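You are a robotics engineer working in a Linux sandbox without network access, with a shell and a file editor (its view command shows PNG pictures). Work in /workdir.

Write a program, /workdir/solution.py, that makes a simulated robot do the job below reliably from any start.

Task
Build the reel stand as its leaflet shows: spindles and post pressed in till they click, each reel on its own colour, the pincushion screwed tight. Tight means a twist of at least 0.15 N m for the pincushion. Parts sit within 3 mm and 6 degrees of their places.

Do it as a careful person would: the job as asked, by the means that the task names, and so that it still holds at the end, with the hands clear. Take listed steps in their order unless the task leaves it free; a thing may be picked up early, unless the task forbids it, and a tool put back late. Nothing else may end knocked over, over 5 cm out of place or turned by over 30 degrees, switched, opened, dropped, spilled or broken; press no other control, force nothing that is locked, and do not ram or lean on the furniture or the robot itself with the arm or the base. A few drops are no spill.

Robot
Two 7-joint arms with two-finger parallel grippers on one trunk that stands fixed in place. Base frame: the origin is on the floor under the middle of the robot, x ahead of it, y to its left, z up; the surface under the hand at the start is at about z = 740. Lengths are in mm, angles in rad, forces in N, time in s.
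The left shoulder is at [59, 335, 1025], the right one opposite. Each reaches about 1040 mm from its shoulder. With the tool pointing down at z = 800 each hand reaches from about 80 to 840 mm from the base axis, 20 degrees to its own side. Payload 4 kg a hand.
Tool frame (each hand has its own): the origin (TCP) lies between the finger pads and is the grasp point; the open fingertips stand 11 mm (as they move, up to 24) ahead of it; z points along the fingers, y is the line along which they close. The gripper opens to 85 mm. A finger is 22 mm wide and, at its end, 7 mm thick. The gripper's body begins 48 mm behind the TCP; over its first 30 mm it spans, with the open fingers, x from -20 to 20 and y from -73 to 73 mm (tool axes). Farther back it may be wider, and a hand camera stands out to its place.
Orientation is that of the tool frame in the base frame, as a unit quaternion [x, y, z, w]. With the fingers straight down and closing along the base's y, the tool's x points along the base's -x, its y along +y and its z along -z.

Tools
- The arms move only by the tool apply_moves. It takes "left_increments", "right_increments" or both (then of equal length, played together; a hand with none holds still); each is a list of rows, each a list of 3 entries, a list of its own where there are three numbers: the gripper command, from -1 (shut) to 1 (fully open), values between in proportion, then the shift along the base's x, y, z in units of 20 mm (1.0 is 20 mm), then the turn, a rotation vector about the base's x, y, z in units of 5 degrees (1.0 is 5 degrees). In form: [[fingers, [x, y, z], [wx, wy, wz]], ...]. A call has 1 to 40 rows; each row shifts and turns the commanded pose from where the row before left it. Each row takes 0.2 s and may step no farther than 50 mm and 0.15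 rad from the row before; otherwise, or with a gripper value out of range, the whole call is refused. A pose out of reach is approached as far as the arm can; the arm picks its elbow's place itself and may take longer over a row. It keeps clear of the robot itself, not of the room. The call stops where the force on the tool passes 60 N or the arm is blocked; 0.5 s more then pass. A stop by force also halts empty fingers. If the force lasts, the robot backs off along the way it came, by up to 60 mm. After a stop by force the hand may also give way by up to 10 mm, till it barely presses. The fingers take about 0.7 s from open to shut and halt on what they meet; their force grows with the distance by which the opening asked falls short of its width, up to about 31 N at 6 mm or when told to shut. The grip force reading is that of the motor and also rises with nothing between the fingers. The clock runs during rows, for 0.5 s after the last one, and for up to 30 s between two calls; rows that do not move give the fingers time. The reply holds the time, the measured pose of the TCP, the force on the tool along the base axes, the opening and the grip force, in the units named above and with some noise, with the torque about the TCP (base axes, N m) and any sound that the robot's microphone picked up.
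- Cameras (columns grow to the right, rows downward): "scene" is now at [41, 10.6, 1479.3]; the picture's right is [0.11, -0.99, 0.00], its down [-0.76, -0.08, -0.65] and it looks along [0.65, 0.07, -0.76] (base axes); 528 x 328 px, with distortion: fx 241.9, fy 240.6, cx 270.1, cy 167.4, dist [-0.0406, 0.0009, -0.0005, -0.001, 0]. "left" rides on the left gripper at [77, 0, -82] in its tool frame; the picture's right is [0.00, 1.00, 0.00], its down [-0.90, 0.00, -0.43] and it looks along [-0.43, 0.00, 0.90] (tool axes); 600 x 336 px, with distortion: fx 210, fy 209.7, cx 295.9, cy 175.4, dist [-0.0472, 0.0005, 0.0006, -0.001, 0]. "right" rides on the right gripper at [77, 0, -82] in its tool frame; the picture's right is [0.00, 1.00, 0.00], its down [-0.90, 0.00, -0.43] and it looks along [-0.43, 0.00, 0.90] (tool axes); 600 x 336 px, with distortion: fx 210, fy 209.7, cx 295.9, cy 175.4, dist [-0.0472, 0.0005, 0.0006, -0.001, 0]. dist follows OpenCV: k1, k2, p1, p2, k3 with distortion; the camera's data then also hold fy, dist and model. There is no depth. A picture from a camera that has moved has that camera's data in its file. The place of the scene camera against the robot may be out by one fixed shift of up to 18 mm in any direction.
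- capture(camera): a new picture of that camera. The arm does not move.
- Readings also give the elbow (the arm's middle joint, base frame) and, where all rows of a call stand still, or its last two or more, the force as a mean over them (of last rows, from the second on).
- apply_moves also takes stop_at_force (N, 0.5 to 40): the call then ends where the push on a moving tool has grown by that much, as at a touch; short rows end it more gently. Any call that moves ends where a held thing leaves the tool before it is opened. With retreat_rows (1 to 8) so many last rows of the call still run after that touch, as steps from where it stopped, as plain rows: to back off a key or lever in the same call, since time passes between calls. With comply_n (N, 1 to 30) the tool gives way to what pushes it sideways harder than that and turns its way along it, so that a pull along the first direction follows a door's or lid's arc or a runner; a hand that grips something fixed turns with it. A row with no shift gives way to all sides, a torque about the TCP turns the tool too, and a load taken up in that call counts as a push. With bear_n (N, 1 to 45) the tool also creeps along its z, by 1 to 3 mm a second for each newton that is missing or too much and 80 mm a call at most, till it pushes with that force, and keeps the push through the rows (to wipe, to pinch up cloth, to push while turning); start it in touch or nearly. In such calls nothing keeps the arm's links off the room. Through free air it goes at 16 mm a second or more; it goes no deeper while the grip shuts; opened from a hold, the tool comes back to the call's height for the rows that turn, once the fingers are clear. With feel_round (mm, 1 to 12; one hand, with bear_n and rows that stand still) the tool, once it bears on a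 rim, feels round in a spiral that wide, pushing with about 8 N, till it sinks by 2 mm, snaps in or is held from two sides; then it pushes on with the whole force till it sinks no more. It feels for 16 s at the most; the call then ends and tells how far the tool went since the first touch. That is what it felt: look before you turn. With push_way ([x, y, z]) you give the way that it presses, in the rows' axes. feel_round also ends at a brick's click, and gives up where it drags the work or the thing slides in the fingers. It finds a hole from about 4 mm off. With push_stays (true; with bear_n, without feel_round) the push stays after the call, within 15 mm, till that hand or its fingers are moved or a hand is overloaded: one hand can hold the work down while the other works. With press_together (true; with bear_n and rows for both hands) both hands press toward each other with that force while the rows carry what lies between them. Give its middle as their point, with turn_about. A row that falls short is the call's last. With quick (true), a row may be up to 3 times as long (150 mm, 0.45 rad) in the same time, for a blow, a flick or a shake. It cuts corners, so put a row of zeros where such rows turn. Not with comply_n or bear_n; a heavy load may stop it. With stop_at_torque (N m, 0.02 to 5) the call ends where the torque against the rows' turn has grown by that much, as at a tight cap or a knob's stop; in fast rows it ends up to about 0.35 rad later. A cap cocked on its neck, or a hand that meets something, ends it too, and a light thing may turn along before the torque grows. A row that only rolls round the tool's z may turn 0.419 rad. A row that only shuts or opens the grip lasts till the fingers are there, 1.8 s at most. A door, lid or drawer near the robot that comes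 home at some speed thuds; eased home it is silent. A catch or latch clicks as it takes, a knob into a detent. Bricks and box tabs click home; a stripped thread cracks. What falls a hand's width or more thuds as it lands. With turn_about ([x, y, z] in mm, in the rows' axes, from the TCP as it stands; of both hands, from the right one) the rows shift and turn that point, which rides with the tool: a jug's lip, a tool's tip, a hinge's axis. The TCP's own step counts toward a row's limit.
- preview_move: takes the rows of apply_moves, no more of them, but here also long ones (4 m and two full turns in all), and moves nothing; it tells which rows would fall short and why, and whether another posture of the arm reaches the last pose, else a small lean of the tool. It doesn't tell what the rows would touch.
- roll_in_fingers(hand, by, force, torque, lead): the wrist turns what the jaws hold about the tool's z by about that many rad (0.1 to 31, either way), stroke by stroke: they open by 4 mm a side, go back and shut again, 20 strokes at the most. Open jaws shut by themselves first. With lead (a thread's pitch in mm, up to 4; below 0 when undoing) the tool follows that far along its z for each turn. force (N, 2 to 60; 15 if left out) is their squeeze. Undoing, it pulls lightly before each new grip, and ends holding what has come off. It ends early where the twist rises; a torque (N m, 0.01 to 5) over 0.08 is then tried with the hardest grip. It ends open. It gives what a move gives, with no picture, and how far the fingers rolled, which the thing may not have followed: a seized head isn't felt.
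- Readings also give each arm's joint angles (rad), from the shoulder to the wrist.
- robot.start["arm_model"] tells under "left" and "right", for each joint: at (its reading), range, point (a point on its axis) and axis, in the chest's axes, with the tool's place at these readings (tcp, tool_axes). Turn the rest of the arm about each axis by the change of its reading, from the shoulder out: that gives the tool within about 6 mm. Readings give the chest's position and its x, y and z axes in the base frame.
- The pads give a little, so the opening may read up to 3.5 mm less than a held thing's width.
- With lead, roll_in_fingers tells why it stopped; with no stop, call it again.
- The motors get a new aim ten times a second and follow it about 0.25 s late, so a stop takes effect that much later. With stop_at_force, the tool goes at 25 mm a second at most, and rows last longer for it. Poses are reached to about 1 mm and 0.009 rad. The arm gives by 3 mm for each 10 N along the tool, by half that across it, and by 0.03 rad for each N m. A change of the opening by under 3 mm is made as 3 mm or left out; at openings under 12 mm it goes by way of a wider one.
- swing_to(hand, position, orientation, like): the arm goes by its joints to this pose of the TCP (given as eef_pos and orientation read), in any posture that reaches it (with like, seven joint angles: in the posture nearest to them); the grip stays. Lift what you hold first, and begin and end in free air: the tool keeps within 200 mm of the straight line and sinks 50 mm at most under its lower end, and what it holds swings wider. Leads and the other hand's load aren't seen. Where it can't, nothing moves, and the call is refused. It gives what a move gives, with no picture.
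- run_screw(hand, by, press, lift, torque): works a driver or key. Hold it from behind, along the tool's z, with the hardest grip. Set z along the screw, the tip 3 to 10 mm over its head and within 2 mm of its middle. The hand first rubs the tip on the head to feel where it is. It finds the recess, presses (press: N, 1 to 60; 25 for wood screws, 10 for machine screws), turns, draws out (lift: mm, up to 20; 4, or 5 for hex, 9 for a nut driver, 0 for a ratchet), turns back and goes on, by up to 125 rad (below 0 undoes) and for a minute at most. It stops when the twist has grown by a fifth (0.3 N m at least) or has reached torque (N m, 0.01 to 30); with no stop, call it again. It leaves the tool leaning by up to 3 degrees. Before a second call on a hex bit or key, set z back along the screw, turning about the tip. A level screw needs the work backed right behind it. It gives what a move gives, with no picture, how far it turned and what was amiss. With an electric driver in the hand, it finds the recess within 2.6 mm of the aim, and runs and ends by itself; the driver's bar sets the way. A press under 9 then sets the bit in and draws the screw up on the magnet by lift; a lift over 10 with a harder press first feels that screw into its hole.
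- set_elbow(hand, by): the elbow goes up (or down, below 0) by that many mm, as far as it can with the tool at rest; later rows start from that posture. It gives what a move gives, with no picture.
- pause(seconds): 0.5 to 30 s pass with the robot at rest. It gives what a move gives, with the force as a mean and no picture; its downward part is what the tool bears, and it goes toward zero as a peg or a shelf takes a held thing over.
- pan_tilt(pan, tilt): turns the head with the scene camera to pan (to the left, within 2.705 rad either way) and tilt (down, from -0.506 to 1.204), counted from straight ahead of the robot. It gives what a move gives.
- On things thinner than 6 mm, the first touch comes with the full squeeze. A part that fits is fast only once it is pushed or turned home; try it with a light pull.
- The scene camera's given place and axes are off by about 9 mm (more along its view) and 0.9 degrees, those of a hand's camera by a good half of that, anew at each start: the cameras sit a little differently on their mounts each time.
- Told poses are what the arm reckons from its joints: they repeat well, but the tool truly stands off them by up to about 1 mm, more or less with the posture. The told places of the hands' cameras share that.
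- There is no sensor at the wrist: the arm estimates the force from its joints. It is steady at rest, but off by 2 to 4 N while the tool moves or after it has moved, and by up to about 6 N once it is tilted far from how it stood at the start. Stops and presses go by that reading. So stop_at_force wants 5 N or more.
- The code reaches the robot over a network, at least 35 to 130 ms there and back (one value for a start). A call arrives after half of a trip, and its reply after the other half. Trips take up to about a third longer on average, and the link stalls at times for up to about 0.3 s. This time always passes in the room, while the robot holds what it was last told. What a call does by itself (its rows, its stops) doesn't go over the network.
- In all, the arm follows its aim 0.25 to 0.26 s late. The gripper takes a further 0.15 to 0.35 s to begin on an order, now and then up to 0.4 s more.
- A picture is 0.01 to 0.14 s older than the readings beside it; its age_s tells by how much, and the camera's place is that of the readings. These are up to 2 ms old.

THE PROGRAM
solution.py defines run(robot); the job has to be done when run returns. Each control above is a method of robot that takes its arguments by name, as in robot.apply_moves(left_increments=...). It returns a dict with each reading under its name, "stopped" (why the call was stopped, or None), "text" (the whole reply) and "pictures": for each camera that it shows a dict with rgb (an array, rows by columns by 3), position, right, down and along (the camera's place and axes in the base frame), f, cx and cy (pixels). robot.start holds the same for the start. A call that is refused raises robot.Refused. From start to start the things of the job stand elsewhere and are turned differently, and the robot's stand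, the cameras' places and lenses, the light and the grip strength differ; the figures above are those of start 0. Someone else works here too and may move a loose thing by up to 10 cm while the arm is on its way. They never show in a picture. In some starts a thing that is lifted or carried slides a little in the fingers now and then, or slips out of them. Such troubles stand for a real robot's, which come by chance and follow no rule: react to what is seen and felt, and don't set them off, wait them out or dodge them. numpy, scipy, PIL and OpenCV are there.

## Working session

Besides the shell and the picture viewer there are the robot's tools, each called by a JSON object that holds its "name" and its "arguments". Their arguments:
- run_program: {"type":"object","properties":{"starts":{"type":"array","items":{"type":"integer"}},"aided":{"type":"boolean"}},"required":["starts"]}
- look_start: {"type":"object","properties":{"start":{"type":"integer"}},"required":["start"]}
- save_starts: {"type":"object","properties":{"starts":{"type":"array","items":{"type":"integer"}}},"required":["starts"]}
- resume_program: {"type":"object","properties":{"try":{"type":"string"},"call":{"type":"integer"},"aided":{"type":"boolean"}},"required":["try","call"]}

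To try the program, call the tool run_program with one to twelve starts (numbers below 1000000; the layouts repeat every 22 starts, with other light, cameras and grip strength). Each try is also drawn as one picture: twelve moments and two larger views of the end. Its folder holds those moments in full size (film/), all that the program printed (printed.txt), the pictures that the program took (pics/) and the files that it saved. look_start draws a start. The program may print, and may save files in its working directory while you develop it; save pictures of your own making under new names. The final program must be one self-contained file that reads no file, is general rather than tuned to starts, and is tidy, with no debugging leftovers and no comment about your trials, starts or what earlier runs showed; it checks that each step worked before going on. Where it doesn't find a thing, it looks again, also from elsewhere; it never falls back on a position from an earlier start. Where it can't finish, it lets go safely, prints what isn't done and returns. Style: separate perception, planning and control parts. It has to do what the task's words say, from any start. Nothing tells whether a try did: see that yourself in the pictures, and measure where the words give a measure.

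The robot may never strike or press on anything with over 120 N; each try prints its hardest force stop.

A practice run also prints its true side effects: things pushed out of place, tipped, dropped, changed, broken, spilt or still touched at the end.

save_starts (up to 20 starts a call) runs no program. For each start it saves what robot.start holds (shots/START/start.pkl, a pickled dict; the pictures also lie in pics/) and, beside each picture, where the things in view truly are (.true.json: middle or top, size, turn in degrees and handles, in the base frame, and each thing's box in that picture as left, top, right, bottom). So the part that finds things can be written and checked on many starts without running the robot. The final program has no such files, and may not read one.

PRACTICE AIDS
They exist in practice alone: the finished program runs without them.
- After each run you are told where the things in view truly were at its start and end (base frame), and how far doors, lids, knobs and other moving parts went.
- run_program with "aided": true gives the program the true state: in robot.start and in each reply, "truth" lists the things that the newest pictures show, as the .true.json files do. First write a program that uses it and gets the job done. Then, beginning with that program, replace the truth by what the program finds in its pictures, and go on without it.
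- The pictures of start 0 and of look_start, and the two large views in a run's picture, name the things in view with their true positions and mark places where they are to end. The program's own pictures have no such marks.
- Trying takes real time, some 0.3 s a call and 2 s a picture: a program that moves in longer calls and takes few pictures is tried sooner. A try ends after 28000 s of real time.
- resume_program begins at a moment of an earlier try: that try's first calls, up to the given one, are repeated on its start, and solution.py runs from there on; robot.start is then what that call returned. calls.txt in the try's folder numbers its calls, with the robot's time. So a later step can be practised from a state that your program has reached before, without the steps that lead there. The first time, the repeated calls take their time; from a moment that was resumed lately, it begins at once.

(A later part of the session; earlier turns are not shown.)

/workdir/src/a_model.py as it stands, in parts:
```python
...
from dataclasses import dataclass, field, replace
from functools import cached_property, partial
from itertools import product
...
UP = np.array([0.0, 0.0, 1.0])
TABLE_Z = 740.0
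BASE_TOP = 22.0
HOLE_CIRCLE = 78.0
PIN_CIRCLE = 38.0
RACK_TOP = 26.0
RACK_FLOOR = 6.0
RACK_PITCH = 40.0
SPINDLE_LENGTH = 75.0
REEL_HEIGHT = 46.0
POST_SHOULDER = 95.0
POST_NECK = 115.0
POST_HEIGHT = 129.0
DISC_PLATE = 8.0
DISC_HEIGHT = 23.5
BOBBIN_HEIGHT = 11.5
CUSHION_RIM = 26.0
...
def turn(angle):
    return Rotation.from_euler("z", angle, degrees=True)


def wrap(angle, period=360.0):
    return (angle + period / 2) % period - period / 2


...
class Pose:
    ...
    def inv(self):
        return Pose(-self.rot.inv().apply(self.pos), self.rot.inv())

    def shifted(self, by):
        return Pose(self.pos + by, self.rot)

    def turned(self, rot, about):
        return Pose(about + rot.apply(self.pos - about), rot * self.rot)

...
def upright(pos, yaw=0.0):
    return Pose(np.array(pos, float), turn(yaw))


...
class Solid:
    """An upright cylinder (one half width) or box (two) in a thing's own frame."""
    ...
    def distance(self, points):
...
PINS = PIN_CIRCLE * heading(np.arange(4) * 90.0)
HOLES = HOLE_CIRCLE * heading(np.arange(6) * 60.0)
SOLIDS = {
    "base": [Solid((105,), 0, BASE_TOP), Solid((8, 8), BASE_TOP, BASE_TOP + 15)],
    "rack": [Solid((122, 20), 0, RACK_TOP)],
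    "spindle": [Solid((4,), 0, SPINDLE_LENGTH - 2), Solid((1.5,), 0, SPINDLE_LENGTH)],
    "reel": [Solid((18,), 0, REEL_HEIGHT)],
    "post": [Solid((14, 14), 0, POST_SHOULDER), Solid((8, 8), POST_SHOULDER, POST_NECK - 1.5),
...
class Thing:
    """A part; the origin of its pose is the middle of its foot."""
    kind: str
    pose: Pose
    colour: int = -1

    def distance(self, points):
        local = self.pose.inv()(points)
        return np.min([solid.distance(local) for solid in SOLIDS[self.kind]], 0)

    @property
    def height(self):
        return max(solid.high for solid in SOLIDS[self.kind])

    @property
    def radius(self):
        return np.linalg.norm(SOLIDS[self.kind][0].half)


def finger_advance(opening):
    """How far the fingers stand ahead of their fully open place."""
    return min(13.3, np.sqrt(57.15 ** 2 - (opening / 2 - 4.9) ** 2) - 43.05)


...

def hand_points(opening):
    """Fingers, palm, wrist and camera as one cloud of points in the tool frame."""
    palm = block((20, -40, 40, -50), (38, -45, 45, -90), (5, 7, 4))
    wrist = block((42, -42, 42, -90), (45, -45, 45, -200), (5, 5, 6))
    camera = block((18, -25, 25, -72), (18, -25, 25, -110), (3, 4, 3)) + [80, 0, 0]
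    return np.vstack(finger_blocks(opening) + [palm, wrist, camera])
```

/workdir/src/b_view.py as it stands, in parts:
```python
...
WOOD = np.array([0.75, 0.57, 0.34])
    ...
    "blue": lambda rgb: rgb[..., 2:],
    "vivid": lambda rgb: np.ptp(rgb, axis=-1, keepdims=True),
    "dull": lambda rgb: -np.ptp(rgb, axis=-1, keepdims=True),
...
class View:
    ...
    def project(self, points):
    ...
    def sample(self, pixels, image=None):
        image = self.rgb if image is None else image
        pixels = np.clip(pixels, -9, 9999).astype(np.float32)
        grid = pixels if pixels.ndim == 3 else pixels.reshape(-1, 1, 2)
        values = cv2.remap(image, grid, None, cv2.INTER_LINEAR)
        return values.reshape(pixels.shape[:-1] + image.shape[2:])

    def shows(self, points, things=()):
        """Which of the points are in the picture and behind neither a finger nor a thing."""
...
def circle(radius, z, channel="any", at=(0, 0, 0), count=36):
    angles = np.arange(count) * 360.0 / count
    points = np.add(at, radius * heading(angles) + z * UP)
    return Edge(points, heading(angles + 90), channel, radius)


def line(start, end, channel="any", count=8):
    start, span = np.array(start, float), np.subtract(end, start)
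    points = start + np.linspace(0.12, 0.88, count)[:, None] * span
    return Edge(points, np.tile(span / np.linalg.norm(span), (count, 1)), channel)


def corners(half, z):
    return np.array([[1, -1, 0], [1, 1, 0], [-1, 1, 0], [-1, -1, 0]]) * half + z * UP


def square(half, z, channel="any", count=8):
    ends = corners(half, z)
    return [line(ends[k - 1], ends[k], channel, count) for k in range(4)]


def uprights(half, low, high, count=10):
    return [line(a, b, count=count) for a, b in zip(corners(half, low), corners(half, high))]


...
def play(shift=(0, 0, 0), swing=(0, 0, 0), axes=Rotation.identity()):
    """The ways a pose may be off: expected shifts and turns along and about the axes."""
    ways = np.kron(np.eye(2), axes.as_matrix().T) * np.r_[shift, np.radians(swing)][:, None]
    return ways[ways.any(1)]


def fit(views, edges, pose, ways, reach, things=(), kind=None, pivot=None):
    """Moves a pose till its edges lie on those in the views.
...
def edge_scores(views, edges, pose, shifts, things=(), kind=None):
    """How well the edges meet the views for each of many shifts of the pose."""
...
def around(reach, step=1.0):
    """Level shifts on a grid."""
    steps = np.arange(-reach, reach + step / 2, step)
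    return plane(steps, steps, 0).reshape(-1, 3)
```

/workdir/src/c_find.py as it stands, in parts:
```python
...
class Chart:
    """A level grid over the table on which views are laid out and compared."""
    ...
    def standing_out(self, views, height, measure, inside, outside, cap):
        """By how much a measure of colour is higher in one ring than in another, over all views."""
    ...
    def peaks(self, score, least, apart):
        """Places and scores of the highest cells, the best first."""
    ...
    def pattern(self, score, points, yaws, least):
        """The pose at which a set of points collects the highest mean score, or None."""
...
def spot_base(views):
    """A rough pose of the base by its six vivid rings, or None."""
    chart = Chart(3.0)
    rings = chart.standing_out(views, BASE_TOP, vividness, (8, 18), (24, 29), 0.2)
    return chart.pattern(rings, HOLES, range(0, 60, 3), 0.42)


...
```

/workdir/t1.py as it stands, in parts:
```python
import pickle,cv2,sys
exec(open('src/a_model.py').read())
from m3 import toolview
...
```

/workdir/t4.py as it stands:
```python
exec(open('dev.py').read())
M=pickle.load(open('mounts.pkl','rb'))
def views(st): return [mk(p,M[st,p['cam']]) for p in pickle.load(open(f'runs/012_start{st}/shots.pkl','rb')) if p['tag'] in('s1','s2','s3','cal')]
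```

View /workdir/v/a.png

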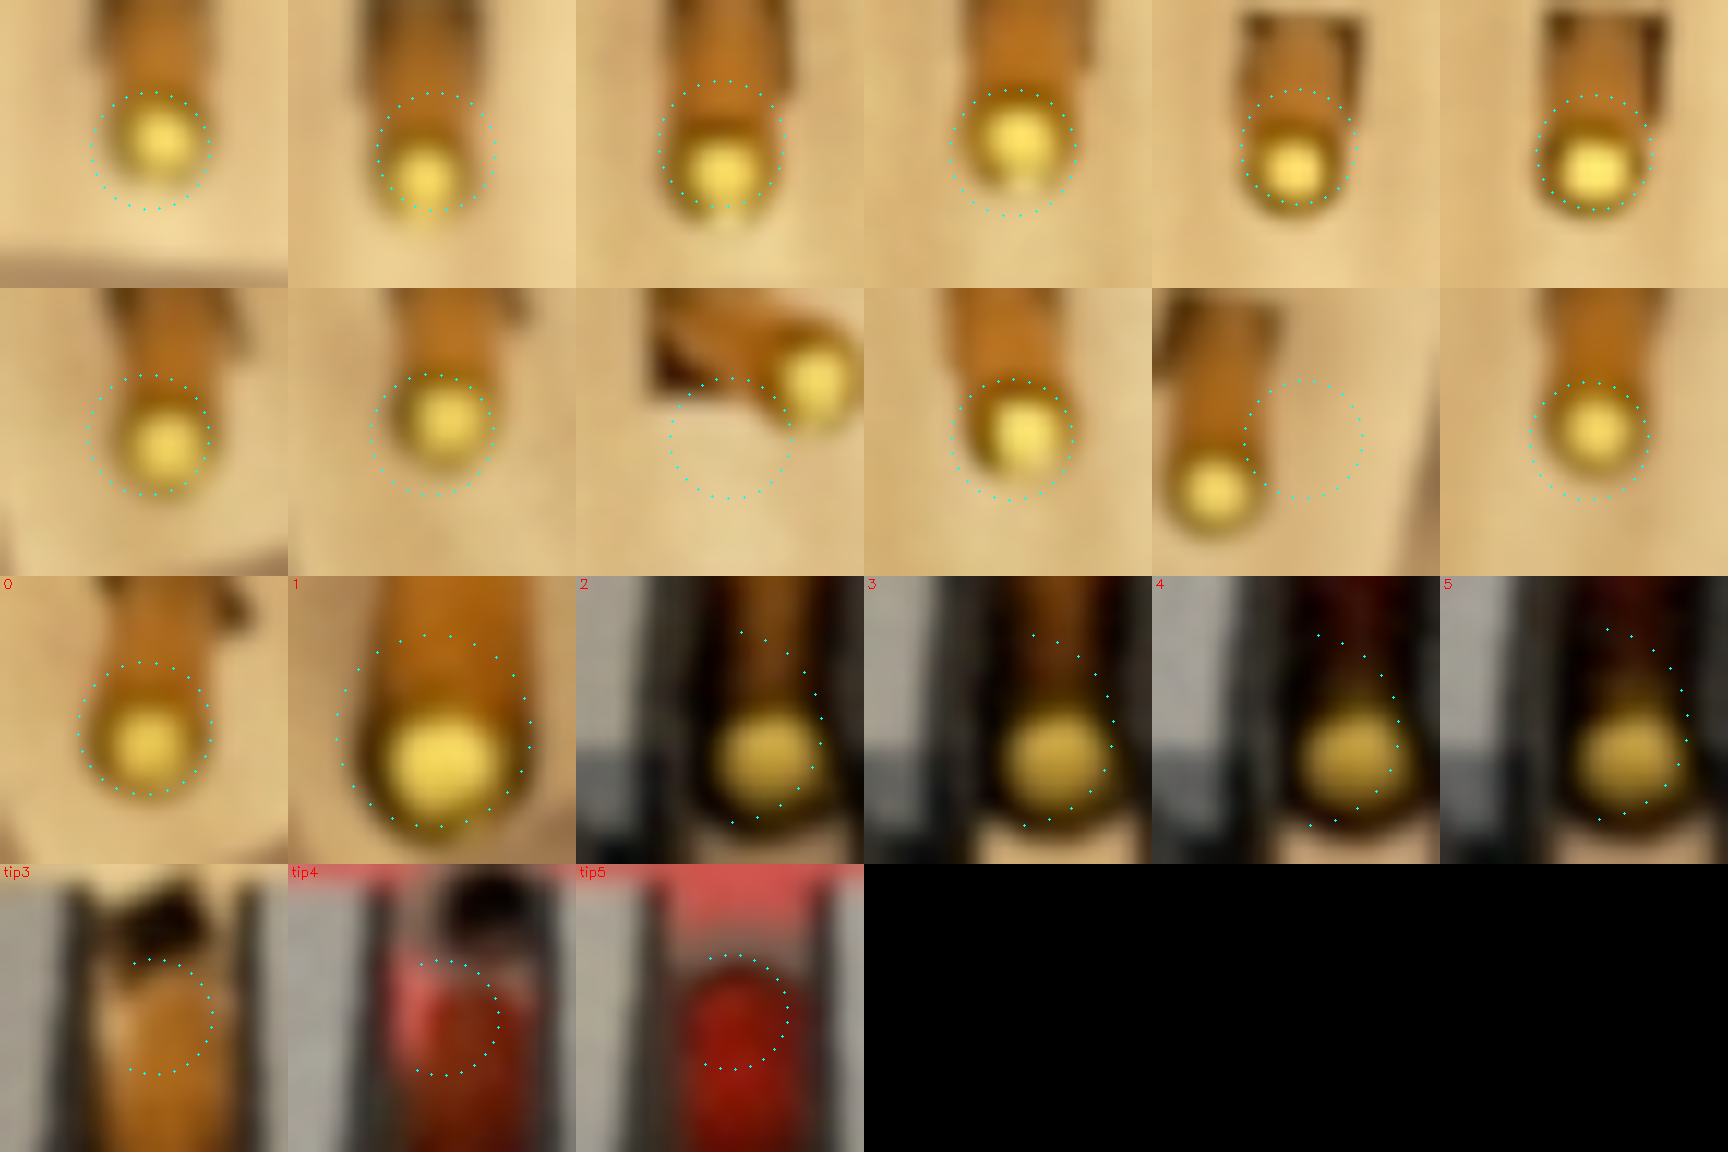

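```bash
cd /workdir && python - <<'E'
s=open('src/a_model.py').read()
s=s.replace('"spindle": [Solid((4,), 0, SPINDLE_LENGTH - 2), Solid((1.5,), 0, SPINDLE_LENGTH)],','"spindle": [Solid((4,), 2, SPINDLE_LENGTH - 2), Solid((2,), 0, SPINDLE_LENGTH)],')
s=s.replace('''    """A part; the origin of its pose is the middle of its foot."""
    kind: str
    pose: Pose
    colour: int = -1
''','''    """A part; the origin of its pose is the middle of its foot. A reel knows its ring's number."""
    kind: str
    pose: Pose
    ring: int = -1
''')
s=s.replace('''        return np.linalg.norm(SOLIDS[self.kind][0].half)
''','''        return np.linalg.norm(SOLIDS[self.kind][0].half)

    @property
    def top(self):
        return self.pose(self.height * UP)
''')
s=s.replace("BASE_TOP = 22.0\n","BASE_TOP = 22.0\nTENON_TOP = 37.0\nHOLE_FLOOR = 8.5\n").replace("BASE_TOP, BASE_TOP + 15)","BASE_TOP, TENON_TOP)")
open('src/a_model.py','w').write(s)
s=open('src/b_view.py').read()
s=s.replace('''    "vivid":''','''    "brass": lambda rgb: -rgb[..., 2:],
    "green": lambda rgb: rgb[..., 1:2],
    "vivid":''')
open('src/b_view.py','w').write(s)
E
cat > src/d_parts.py <<'E'
# ======================================================================================
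# Perception: the parts
# ======================================================================================

RACK_HOLES = np.outer(np.arange(6) - 2.5, [RACK_PITCH, 0, 0])
RACK_RIM = corners(1, RACK_TOP) * [122, 20, 1]
OUTLINES = {
    "base": [circle(21.3, BASE_TOP, "vivid", hole, 24) for hole in HOLES]
            + [circle(105, BASE_TOP, "dull", count=90)],
    "rack": [line(RACK_RIM[k - 1], RACK_RIM[k], "blue", 8 if k % 2 else 30) for k in range(4)],
    "spindle": [circle(2.1, SPINDLE_LENGTH, "green", count=16)],
    "reel": [circle(18, REEL_HEIGHT), circle(5, REEL_HEIGHT, "dark", count=24)],
    "post": square(14, POST_SHOULDER) + square(8, POST_NECK - 1.5, count=5) + square(14, 0)
            + uprights(14, 0, POST_SHOULDER) + uprights(8, POST_SHOULDER, POST_NECK, 3)
            + [circle(3, POST_HEIGHT, count=12)],
    "disc": [circle(52, DISC_PLATE, count=48)] + square(8.5, DISC_HEIGHT, "dark", 5)
            + [circle(1.7, DISC_HEIGHT, "green", pin, 10) for pin in PINS],
    "bobbin": [circle(10.5, BOBBIN_HEIGHT), circle(3.2, BOBBIN_HEIGHT, "dark", count=18)],
    "cushion": [circle(22.4, CUSHION_RIM, "pink")],
}
FOOT_OUTLINES = {
    "spindle": [circle(4, 2, "brass", count=32)],
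    "reel": [circle(18, 0)],
    "cushion": [circle(22, 0)],
}
SYMMETRY = {"base": 60, "rack": 180, "post": 90, "disc": 90}
SURE = 0.45


def lightness(rgb):
    return rgb.mean(-1)


def blueness(rgb):
    return rgb[..., 2].copy()


def greyness(rgb):
    return rgb.min(-1) / (rgb.max(-1) + 0.05)


def pinkness(rgb):
    return np.minimum(rgb[..., 0] - rgb[..., 1], 2 * (rgb[..., 2] - rgb[..., 1]))


def nearest_views(views, point, count, things=()):
    """The views that show a point from closest by."""
    good = [view for view in views if view.shows(point + around(5, 5), things).mean() > 0.7]
    return sorted(good, key=lambda view: np.linalg.norm(view.camera.pos - point))[:count]


def settle(views, thing, reach, things=(), swing=0):
    """Fits a standing thing to the views, up to reach mm and swing degrees from its pose.

    Gives the pose and the share of the outline that was met.
    """
    edges, pose = OUTLINES[thing.kind], thing.pose
    others = [other for other in things if other is not thing]
    shifts, best = around(reach, 1.0 if reach < 7 or thing.kind == "spindle" else 1.5), -np.inf
    for angle in np.arange(-swing, swing + 1, 5.0) if thing.kind in SYMMETRY else [0.0]:
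        tried = thing.pose.turned(turn(angle), thing.pose.pos)
        scores = edge_scores(views, edges, tried, shifts, others, thing.kind)
        if scores.max() > best:
            best, pose = scores.max(), tried.shifted(shifts[scores.argmax()])
    ways = play((3, 3, 0), (0, 0, 4 if thing.kind in SYMMETRY else 0))
    return fit(views, edges, pose, ways, 2.5, others, thing.kind)


def spot(views, kind):
    """Places on the table that look like a thing of that kind, with scores."""
    chart = Chart(2.0)
    stands_out = partial(chart.standing_out, views)
    if kind == "reel":
        score = np.minimum(stands_out(REEL_HEIGHT, lightness, (7, 16), (0, 3.5), 0.3),
                           2 * stands_out(REEL_HEIGHT, blueness, (8, 16), (20, 26), 0.1))
    elif kind == "bobbin":
        score = np.minimum(stands_out(BOBBIN_HEIGHT, greyness, (4, 9), (14, 20), 0.3),
                           stands_out(BOBBIN_HEIGHT, lightness, (5, 9), (0, 2), 0.15))
    elif kind == "disc":
        score = np.minimum(stands_out(DISC_PLATE, vividness, (57, 66), (20, 48), 0.25),
                           stands_out(DISC_HEIGHT, lightness, (20, 48), (0, 7), 0.1))
    elif kind == "cushion":
        score = stands_out(CUSHION_RIM + 3, pinkness, (0, 20), (25, 32), 0.7)
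    else:
        sides = np.mean([stands_out(z, blueness, (22, 30), (0, 10), 0.1) for z in (20, 50, 80)], 0)
        score = np.minimum(sides + 0.25, stands_out(POST_HEIGHT - 4, greyness, (0, 3), (7, 13), 0.2))
    return chart.peaks(score, 0.4, 1.6 * Thing(kind, upright(UP)).radius)


def find_things(views, kind, count, table, known):
    """Up to count things of a kind that stand on the table, clear of the known ones."""
    found = []
    for place, score in spot(views, kind):
        thing = Thing(kind, upright(place))
        taken = any(other.distance(place + 8 * UP) < 0.6 * thing.radius for other in known)
        if table.bears(place) and not taken:
            near = nearest_views(views, thing.top, 3, known)
            thing.pose, met = settle(near, thing, 4, known, swing=45)
            if met > SURE:
                found.append((met * score, thing))
    return [thing for _, thing in sorted(found, key=lambda pair: -pair[0])[:count]]


def find_rack(views):
    """The block that holds the spindles, found by its row of holes, or None."""
    chart = Chart(2.0)
    holes = chart.standing_out(views, RACK_TOP, blueness, (8, 16), (0, 4), 0.25)
    pose = chart.pattern(holes, RACK_HOLES, range(-90, 90, 1), 0.45)
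    if pose is None:
        return None
    rack = Thing("rack", pose)
    rack.pose, met = settle(nearest_views(views, rack.top, 3), rack, 4)
    return rack if met > SURE else None


def find_spindles(views, rack):
    """The spindles that stand in the rack, each leaning as its top shows."""
    found = []
    for foot in rack.pose(RACK_HOLES + RACK_FLOOR * UP):
        spindle = Thing("spindle", upright(foot))
        pose, met = settle(nearest_views(views, spindle.top, 4), spindle, 8)
        if met > SURE:
            spindle.pose = pose
            found.append(spindle)
    return found


def hue(rgb):
    red, green, blue = rgb
    return np.degrees(np.arctan2(np.sqrt(3) * (green - blue), 2 * red - green - blue))


def seen_hue(views, points, things):
    """The hue of the more vivid half of what the views show at these points."""
    rgb = np.vstack([view.sample(view.project(points))[view.shows(points, things)] for view in views])
    purity = 1 - greyness(rgb)
    return hue(np.median(rgb[purity >= np.median(purity)], 0)) if len(rgb) > 5 else np.nan


def ring_hues(views, base):
    return [seen_hue(views, hole + circle(14, BASE_TOP).points, []) for hole in base(HOLES)]


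def name_reels(views, reels, hues, things):
    """Gives each reel the number of the ring of its colour; hues maps free rings to their hue."""
    thread = np.vstack([circle(18, z).points for z in (14, 20, 26, 32)])
    own = np.array([seen_hue(views, reel.pose(thread), things) for reel in reels])
    apart = np.nan_to_num(wrap(own[:, None] - np.array(list(hues.values()))), nan=0.0)
    for reel, ring in zip(*linear_sum_assignment(apart ** 2)):
        reels[reel].ring = list(hues)[ring]


def align_with_tenon(views, base):
    """The base's pose, turned by whole ring steps so that its axes are those of the square tenon."""
    near = nearest_views(views, base(TENON_TOP * UP), 4)
    edges = square(7, TENON_TOP) + square(8, BASE_TOP)
    poses = [base.turned(turn(angle), base.pos) for angle in (0, 60, 120)]
    return max(poses, key=lambda pose: edge_scores(near, edges, pose, around(1), kind="base").max())


@dataclass
class Table:
    """The outline of the free table top, and how far ahead the cards at its back begin."""
    outline: np.ndarray
    back: float

    def bears(self, place):
        return cv2.pointPolygonTest(self.outline, (float(place[0]), float(place[1])), True) > 3

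    def gap_to_cards(self, points):
        return self.back + 0.2 * (points[..., 2] - TABLE_Z) - points[..., 0]


def find_table(views, base):
    chart = Chart(3.0)
    wood = paper = seen = 0
    for view in views:
        rgb, valid = chart.lay(view, 0, view.rgb)
        shares = rgb / (rgb[..., :1] + 1e-3)
        wood = wood + valid * (abs(shares - WOOD / WOOD[0]).max(-1) < 0.1)
        paper = paper + valid * (greyness(rgb) > 0.65)
        seen = seen + valid
    wood, paper = (ndimage.binary_opening(a > 0.5 * seen, np.ones((4, 4))) for a in (wood, paper))
    patches = ndimage.label(ndimage.binary_closing(wood, np.ones((3, 3))))[0]
    near = np.hypot(chart.xs[:, None] - base.pos[0], chart.ys - base.pos[1]) < 200
    rows, columns = np.nonzero(np.isin(patches, np.unique(patches[near & wood])) & wood)
    outline = cv2.convexHull(np.stack([chart.xs[rows], chart.ys[columns]], -1).astype(np.float32))
    cards = paper & (chart.xs[:, None] > base.pos[0] + 90) & (abs(chart.ys - base.pos[1]) < 330)
    back = chart.xs[cards.sum(1) > 15]
    return Table(outline, back.min() if len(back) else np.inf)


def fit_stand(view, base, mounted, things, reach):
    """The pose of the base by its own outline and those of the parts on it."""
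    edges = list(OUTLINES["base"])
    for part in mounted:
        local = base.pose.inv() * part.pose
        edges += [replace(edge, points=local(edge.points), tangents=local.rot.apply(edge.tangents))
                  for edge in OUTLINES[part.kind]]
    return fit([view], edges, base.pose, play((3, 3, 1), (0, 0, 3)), reach, things)


def fit_held(view, kind, hold):
    """How a held thing sits in the fingers: its pose in the tool frame and the share met.

    It may have slid between the pads or swung about the line on which they close.
    """
    edges = OUTLINES[kind] + FOOT_OUTLINES.get(kind, [])
    pose, pivot = view.tool * hold, view.tool(PAD_MIDDLE)
    level = turn(view.tool.yaw)
    pose, met = fit([view], edges, pose, play((1.5, 0.5, 1.5), (0.5, 2, 0.3), level), 3,
                    kind=kind, pivot=pivot)
    return view.tool.inv() * pose, met


E
cat > src/e_plan.py <<'E'
# ======================================================================================
# Planning
# ======================================================================================

PITCHES = (15, 20, 25, 30, 35, 40, 45)


@dataclass(frozen=True)
class Grip:
    """How a kind of thing is taken: width, room for each finger and the best lean of the hand.

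    The thing's axis crosses the pads at depth along the tool, and their lowest corner stays
    at one of the heights above the thing's foot.
    """
    width: float
    room: float
    pitch: float
    depth: float
    heights: tuple


GRIPS = {
    "spindle": Grip(8, 9, 25, 5.5, (26,)),
    "reel": Grip(36, 6, 22, 7, (12, 28)),
    "post": Grip(28, 9, 20, 5.5, (56,)),
    "disc": Grip(28, 5, 20, 22, (DISC_PLATE + 2,)),
    "bobbin": Grip(21, 5, 15, 22, (2,)),
    "cushion": Grip(44, 5, 20, 16, (5,)),
}


def hand_turn(yaw, pitch):
    """The hand leaning by pitch toward yaw, with its camera on the upper side."""
    return turn(yaw) * Rotation.from_euler("y", -pitch, degrees=True) * Rotation.from_quat([1, 0, 0, 0])


def nominal_hold(kind, pitch, height):
    """The pose in the tool frame of a thing that is gripped as planned."""
    rot = hand_turn(0, pitch)
    crossing = rot.apply([0, 0, GRIPS[kind].depth])
    corner = rot.apply([-11, 0, 24])
    return Pose(np.array([-crossing[0], 0, height - corner[2]]), rot).inv()


@dataclass(frozen=True)
class Reach:
    """What an arm can reach, by the distance of its wrist from its shoulder."""
    shoulder: np.ndarray
    span: float
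    hand: float

    def margin(self, tool):
        away = np.linalg.norm(tool([0, 0, -self.hand]) - self.shoulder)
        return min(self.span - 15 - away, away - 255)

    def bearing(self, place):
        return np.degrees(np.arctan2(place[1] - self.shoulder[1], place[0] - self.shoulder[0]))


def clearance(tool, opening, things, table):
    """The least gap between the hand and the things or the cards."""
    points = tool(hand_points(opening))
    near = [thing for thing in things if np.linalg.norm(thing.pose.pos[:2] - tool.pos[:2]) < 260]
    return min([table.gap_to_cards(points).min()] + [thing.distance(points).min() for thing in near])


def best_stance(reach, kind, pose, hold, things, table, lift, sweep=0):
    """The cost and yaw of the best way to stand over a thing at pose, holding it as hold.

    The hand has to reach lift mm higher too, and to turn by sweep either way.
    """
    bearing = reach.bearing(pose.pos)
    if kind in SYMMETRY:
        offsets = wrap(pose.yaw - bearing + np.arange(4) * 90.0)
    else:
        offsets = np.arange(-100, 101, 10.0)
    opening = GRIPS[kind].width + 2 * GRIPS[kind].room
    best = np.inf, bearing
    for offset in sorted(offsets[abs(offsets) < 105], key=abs):
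        cost = (offset / 45) ** 2
        if cost >= best[0]:
            break
        tools = [upright(pose.pos, bearing + offset + way) * hold.inv() for way in {-sweep, sweep}]
        margin = min(reach.margin(tool.shifted(up * UP)) for tool in tools for up in (0, lift))
        if margin > 0:
            gap = min(clearance(tool, opening, things, table) for tool in tools)
            cost += (max(0, 30 - margin) / 20) ** 2 + (max(0, 7 - gap) / 1.5) ** 2
            best = min(best, (cost, bearing + offset))
    return best


@dataclass(frozen=True)
class Transfer:
    """Which arm takes a thing, how it holds it, and the thing's yaw to the hand when taken."""
    cost: float
    side: str
    hold: Pose
    yaw: float


def plan_transfer(reaches, thing, seat, things, table, sweep):
    """The best way to bring a thing to its seat with one lean of the hand, or None."""
    grip, others = GRIPS[thing.kind], [other for other in things if other is not thing]
    plans = []
    for (side, reach), pitch, height in product(reaches.items(), PITCHES, grip.heights):
        hold = nominal_hold(thing.kind, pitch, height)
        take, yaw = best_stance(reach, thing.kind, thing.pose, hold, others, table, 140)
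        if np.isfinite(take):
            put, _ = best_stance(reach, thing.kind, seat, hold, others, table, 80, sweep)
            across = max(0, -thing.pose.pos[1] * np.sign(reach.shoulder[1])) / 60
            cost = take + put + across + ((pitch - grip.pitch) / 8) ** 2 + 2 * (height > grip.heights[0])
            plans.append(Transfer(cost, side, hold, yaw))
    return min((plan for plan in plans if np.isfinite(plan.cost)), key=lambda p: p.cost, default=None)


def safe_height(start, goal, hang, things):
    """The tool's height at which all that hangs from it passes over the things on the way."""
    way = np.linspace(start[:2], goal[:2], 12)
    tops = [thing.top[2] for thing in things
            if np.linalg.norm(way - thing.pose.pos[:2], axis=1).min() < thing.radius + 110]
    return max(tops + [TABLE_Z + 20]) + 16 + hang


def viewpoint(target, yaw, pitch, distance):
    """The tool's pose at which its camera looks at a target from that far."""
    rot = hand_turn(yaw, pitch)
    return Pose(target - rot.apply(CAMERA_PLACE + distance * CAMERA_AXIS + [15, 0, 0]), rot)


E
python - <<'E'
s=open('/workdir/src/a_model.py').read()
s=s.replace('''def finger_advance(''','''PAD_MIDDLE = np.array([0.0, 0.0, 5.5])
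CAMERA_PLACE = np.array([77.0, 0.0, -82.0])
CAMERA_AXIS = np.array([-0.43, 0.0, 0.9])


def finger_advance(''')
s=s.replace("def hand_points(opening):","@cache\ndef hand_points(opening):").replace("import cached_property, partial","import cache, cached_property, partial")
open('/workdir/src/a_model.py','w').write(s)
E
cat > t10.py <<'E'
exec(open('t4.py').read())
for st in range(1,7):
    V=views(st); T={}; t0=time.time()
    for v in V:
        for t in v.truth: T[t['name'],tuple(t['centre'])]=t
    base=Thing('base',spot_base(V)); base.pose,met=settle(nearest_views(V,base.top,4),base,4); base.pose=align_with_tenon(V,base.pose)
    table=find_table(V,base.pose); rack=find_rack(V); sp=find_spindles(V,rack); known=[base,rack]+sp
    for kind,n in (('disc',1),('cushion',1),('reel',6),('bobbin',4),('post',1)): known+=find_things(V,kind,n,table,known)
    hues=ring_hues(V,base.pose); reels=[t for t in known if t.kind=='reel']; name_reels(V,reels,dict(enumerate(hues)),known)
    def tr(th): 
        x=min(T.values(),key=lambda x:np.linalg.norm(th.pose.pos[:2]-x['centre'][:2])); d=np.linalg.norm(th.pose.pos[:2]-x['centre'][:2]); return x,d
    print(st,len(known),'%.1fs'%(time.time()-t0),'tenon',round(wrap(base.pose.yaw-tr(base)[0]['yaw'],90),1),'back',table.back,cv2.boundingRect(table.outline),[(tr(r)[0]['name'][:3],round(hues[r.ring])) for r in reels])
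    print('   ',' '.join('%s%.1f'%(t.kind[0],tr(t)[1]) for t in known))
    reaches={s:Reach(np.array([59,g*335,1025.]),735.3,309.5) for s,g in(('left',1),('right',-1))}
    t0=time.time();out=[]
    for k,t in enumerate(known[2:]):
        seat={'spindle':base.pose(HOLES[k%6]+8.5*UP),'reel':base.pose(HOLES[t.ring]+22*UP),'post':base.pose(22*UP),'disc':base.pose(117*UP),'bobbin':base.pose(PINS[k%4]+125*UP),'cushion':base.pose(141*UP)}[t.kind]
        p=plan_transfer(reaches,t,upright(seat,base.pose.yaw),known,table,40 if t.kind=='cushion' else 0)
        out.append('%s:%s%.1f/%d/%d'%(t.kind[0],p.side[0],p.cost,round(180-p.hold.tilt),p.yaw))
    print('   ',' '.join(out),'%.1fs'%(time.time()-t0))
E
python t10.py
```

```text
1 21 12.6s tenon -0.0 back 857.0 (518, -433, 379, 874) [('red', 2), ('blu', -147), ('pur', -86), ('yel', 53), ('ora', 32), ('gre', 126)]
    b1.6 r19.4 s1.4 s0.8 s0.8 s0.7 s38.5 s78.2 d1.3 c3.0 r0.8 r0.6 r0.3 r0.3 r1.1 r0.6 b1.3 b0.9 b1.6 b0.8 p1.3
    s:l0.7/25/5 s:l0.7/25/5 s:l0.7/25/5 s:l0.7/25/5 s:l0.7/25/4 s:l0.7/25/4 d:r0.5/20/-7 c:r0.0/20/1 r:l0.1/20/-4 r:l0.1/20/-5 r:l0.1/20/-13 r:l0.1/20/-4 r:l0.1/20/-13 r:l0.1/25/-27 b:r0.0/15/-4 b:r0.4/20/10 b:r0.3/15/15 b:r0.0/15/22 p:r2.7/25/55 1.7s
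2 21 12.0s tenon 0.2 back 842.0 (518, -484, 382, 874) [('ora', 35), ('blu', -141), ('pur', -86), ('red', 3), ('yel', 54), ('gre', 119)]
    b2.0 r19.6 s0.3 s1.3 s1.0 s1.3 s0.7 s1.1 d1.1 c72.1 r2.4 r3.0 r0.9 r1.7 r1.9 r1.3 b1.6 b1.4 b1.1 b1.2 p49.1
    s:l0.7/25/-6 s:l0.7/25/-6 s:l0.7/25/-6 s:l0.7/25/-6 s:l1.1/30/-6 s:l0.7/25/-6 d:r0.3/20/-7 c:r0.0/20/-1 r:l0.1/25/-25 r:l0.1/20/-17 r:l0.1/25/-19 r:l1.0/30/-14 r:l0.1/20/-18 r:r0.1/20/33 b:r0.0/15/-5 b:r0.0/15/-4 b:r0.2/15/-12 b:r2.4/25/45 p:r0.6/20/-18 2.1s
3 21 12.6s tenon -0.4 back 857.0 (518, -436, 361, 877) [('pur', -80), ('blu', -147), ('gre', 119), ('yel', 51), ('ora', 33), ('red', 3)]
    b0.5 r1.0 s0.7 s1.0 s0.5 s0.6 s1.3 s1.5 d0.5 c1.8 r1.4 r0.7 r0.8 r1.1 r1.2 r0.4 b0.3 b1.1 b1.0 b1.2 p0.2
    s:l0.7/25/1 s:l0.7/25/1 s:l0.7/25/1 s:l0.7/25/1 s:l0.7/25/0 s:l0.7/25/0 d:r0.3/20/6 c:r0.1/20/0 r:l0.1/20/-6 r:l0.1/20/-13 r:l0.1/25/-14 r:l0.1/20/18 r:l0.1/20/-33 r:l0.1/20/-25 b:r6.6/25/86 b:r0.4/20/20 b:r1.2/20/-26 b:r0.2/15/22 p:r0.8/20/-24 2.2s
4 20 12.2s tenon 0.3 back 857.0 (518, -535, 382, 880) [('gre', 119), ('ora', 33), ('yel', 52), ('blu', -145), ('pur', -82), ('red', 3)]
    b0.8 r19.5 s0.4 s1.1 s2.0 s38.9 s78.1 d1.0 c68.9 r0.8 r0.7 r0.5 r0.4 r0.3 r0.5 b1.1 b0.4 b1.4 b0.6 p125.6
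    s:l0.7/25/-7 s:l0.8/25/3 s:l0.7/25/-4 s:l2.2/30/16 s:l2.6/35/6 d:r0.2/20/6 c:r0.0/20/15 r:l2.9/35/-17 r:l0.1/20/-27 r:l1.0/30/-14 r:l1.0/30/-12 r:r0.1/20/28 r:r0.1/20/34 b:r0.0/15/6 b:r0.0/15/-12 b:r0.9/20/-4 b:r0.0/15/8 p:r0.2/20/-3 1.9s
5 21 12.9s tenon -0.1 back 857.0 (518, -436, 382, 874) [('blu', -142), ('ora', 34), ('pur', -82), ('yel', 54), ('red', 4), ('gre', 116)]
    b0.6 r19.6 s0.9 s0.7 s0.3 s0.7 s39.7 s79.1 d1.1 c63.3 r0.9 r0.7 r1.2 r0.7 r1.5 r0.7 b1.1 b0.5 b0.4 b0.4 p140.6
    s:l0.7/25/1 s:l0.7/25/1 s:l0.7/25/1 s:l0.7/25/1 s:l0.7/25/1 s:l0.7/25/1 d:r1.0/20/-27 c:r0.4/25/0 r:l1.1/20/-31 r:l0.1/20/-15 r:l0.1/20/-7 r:l0.5/25/-12 r:l0.1/20/-11 r:r0.1/25/32 b:r0.0/15/0 b:r1.4/20/1 b:r0.4/20/-1 b:r0.0/15/2 p:r1.6/25/55 1.9s
6 20 11.3s tenon 0.1 back 857.0 (518, -337, 379, 901) [('red', 3), ('pur', -83), ('blu', -144), ('yel', 52), ('ora', 32), ('gre', 120)]
    b0.5 r19.9 s2.1 s3.4 s2.9 s39.9 s61.5 d1.4 c97.9 r0.7 r0.6 r0.4 r0.7 r0.9 r0.9 b0.8 b0.5 b1.0 b1.8 p88.6
    s:l0.7/25/11 s:l0.7/25/9 s:l0.8/25/-1 s:l0.7/25/8 s:l0.8/25/-2 d:l2.4/20/-4 c:r1.7/30/7 r:l0.1/20/3 r:l1.3/20/53 r:l0.1/20/-2 r:l1.0/20/52 r:l0.1/20/4 r:l0.1/20/-5 b:r0.4/15/11 b:r1.6/25/8 b:r1.7/25/7 b:l6.2/30/-48 p:r1.6/25/26 1.8s
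```

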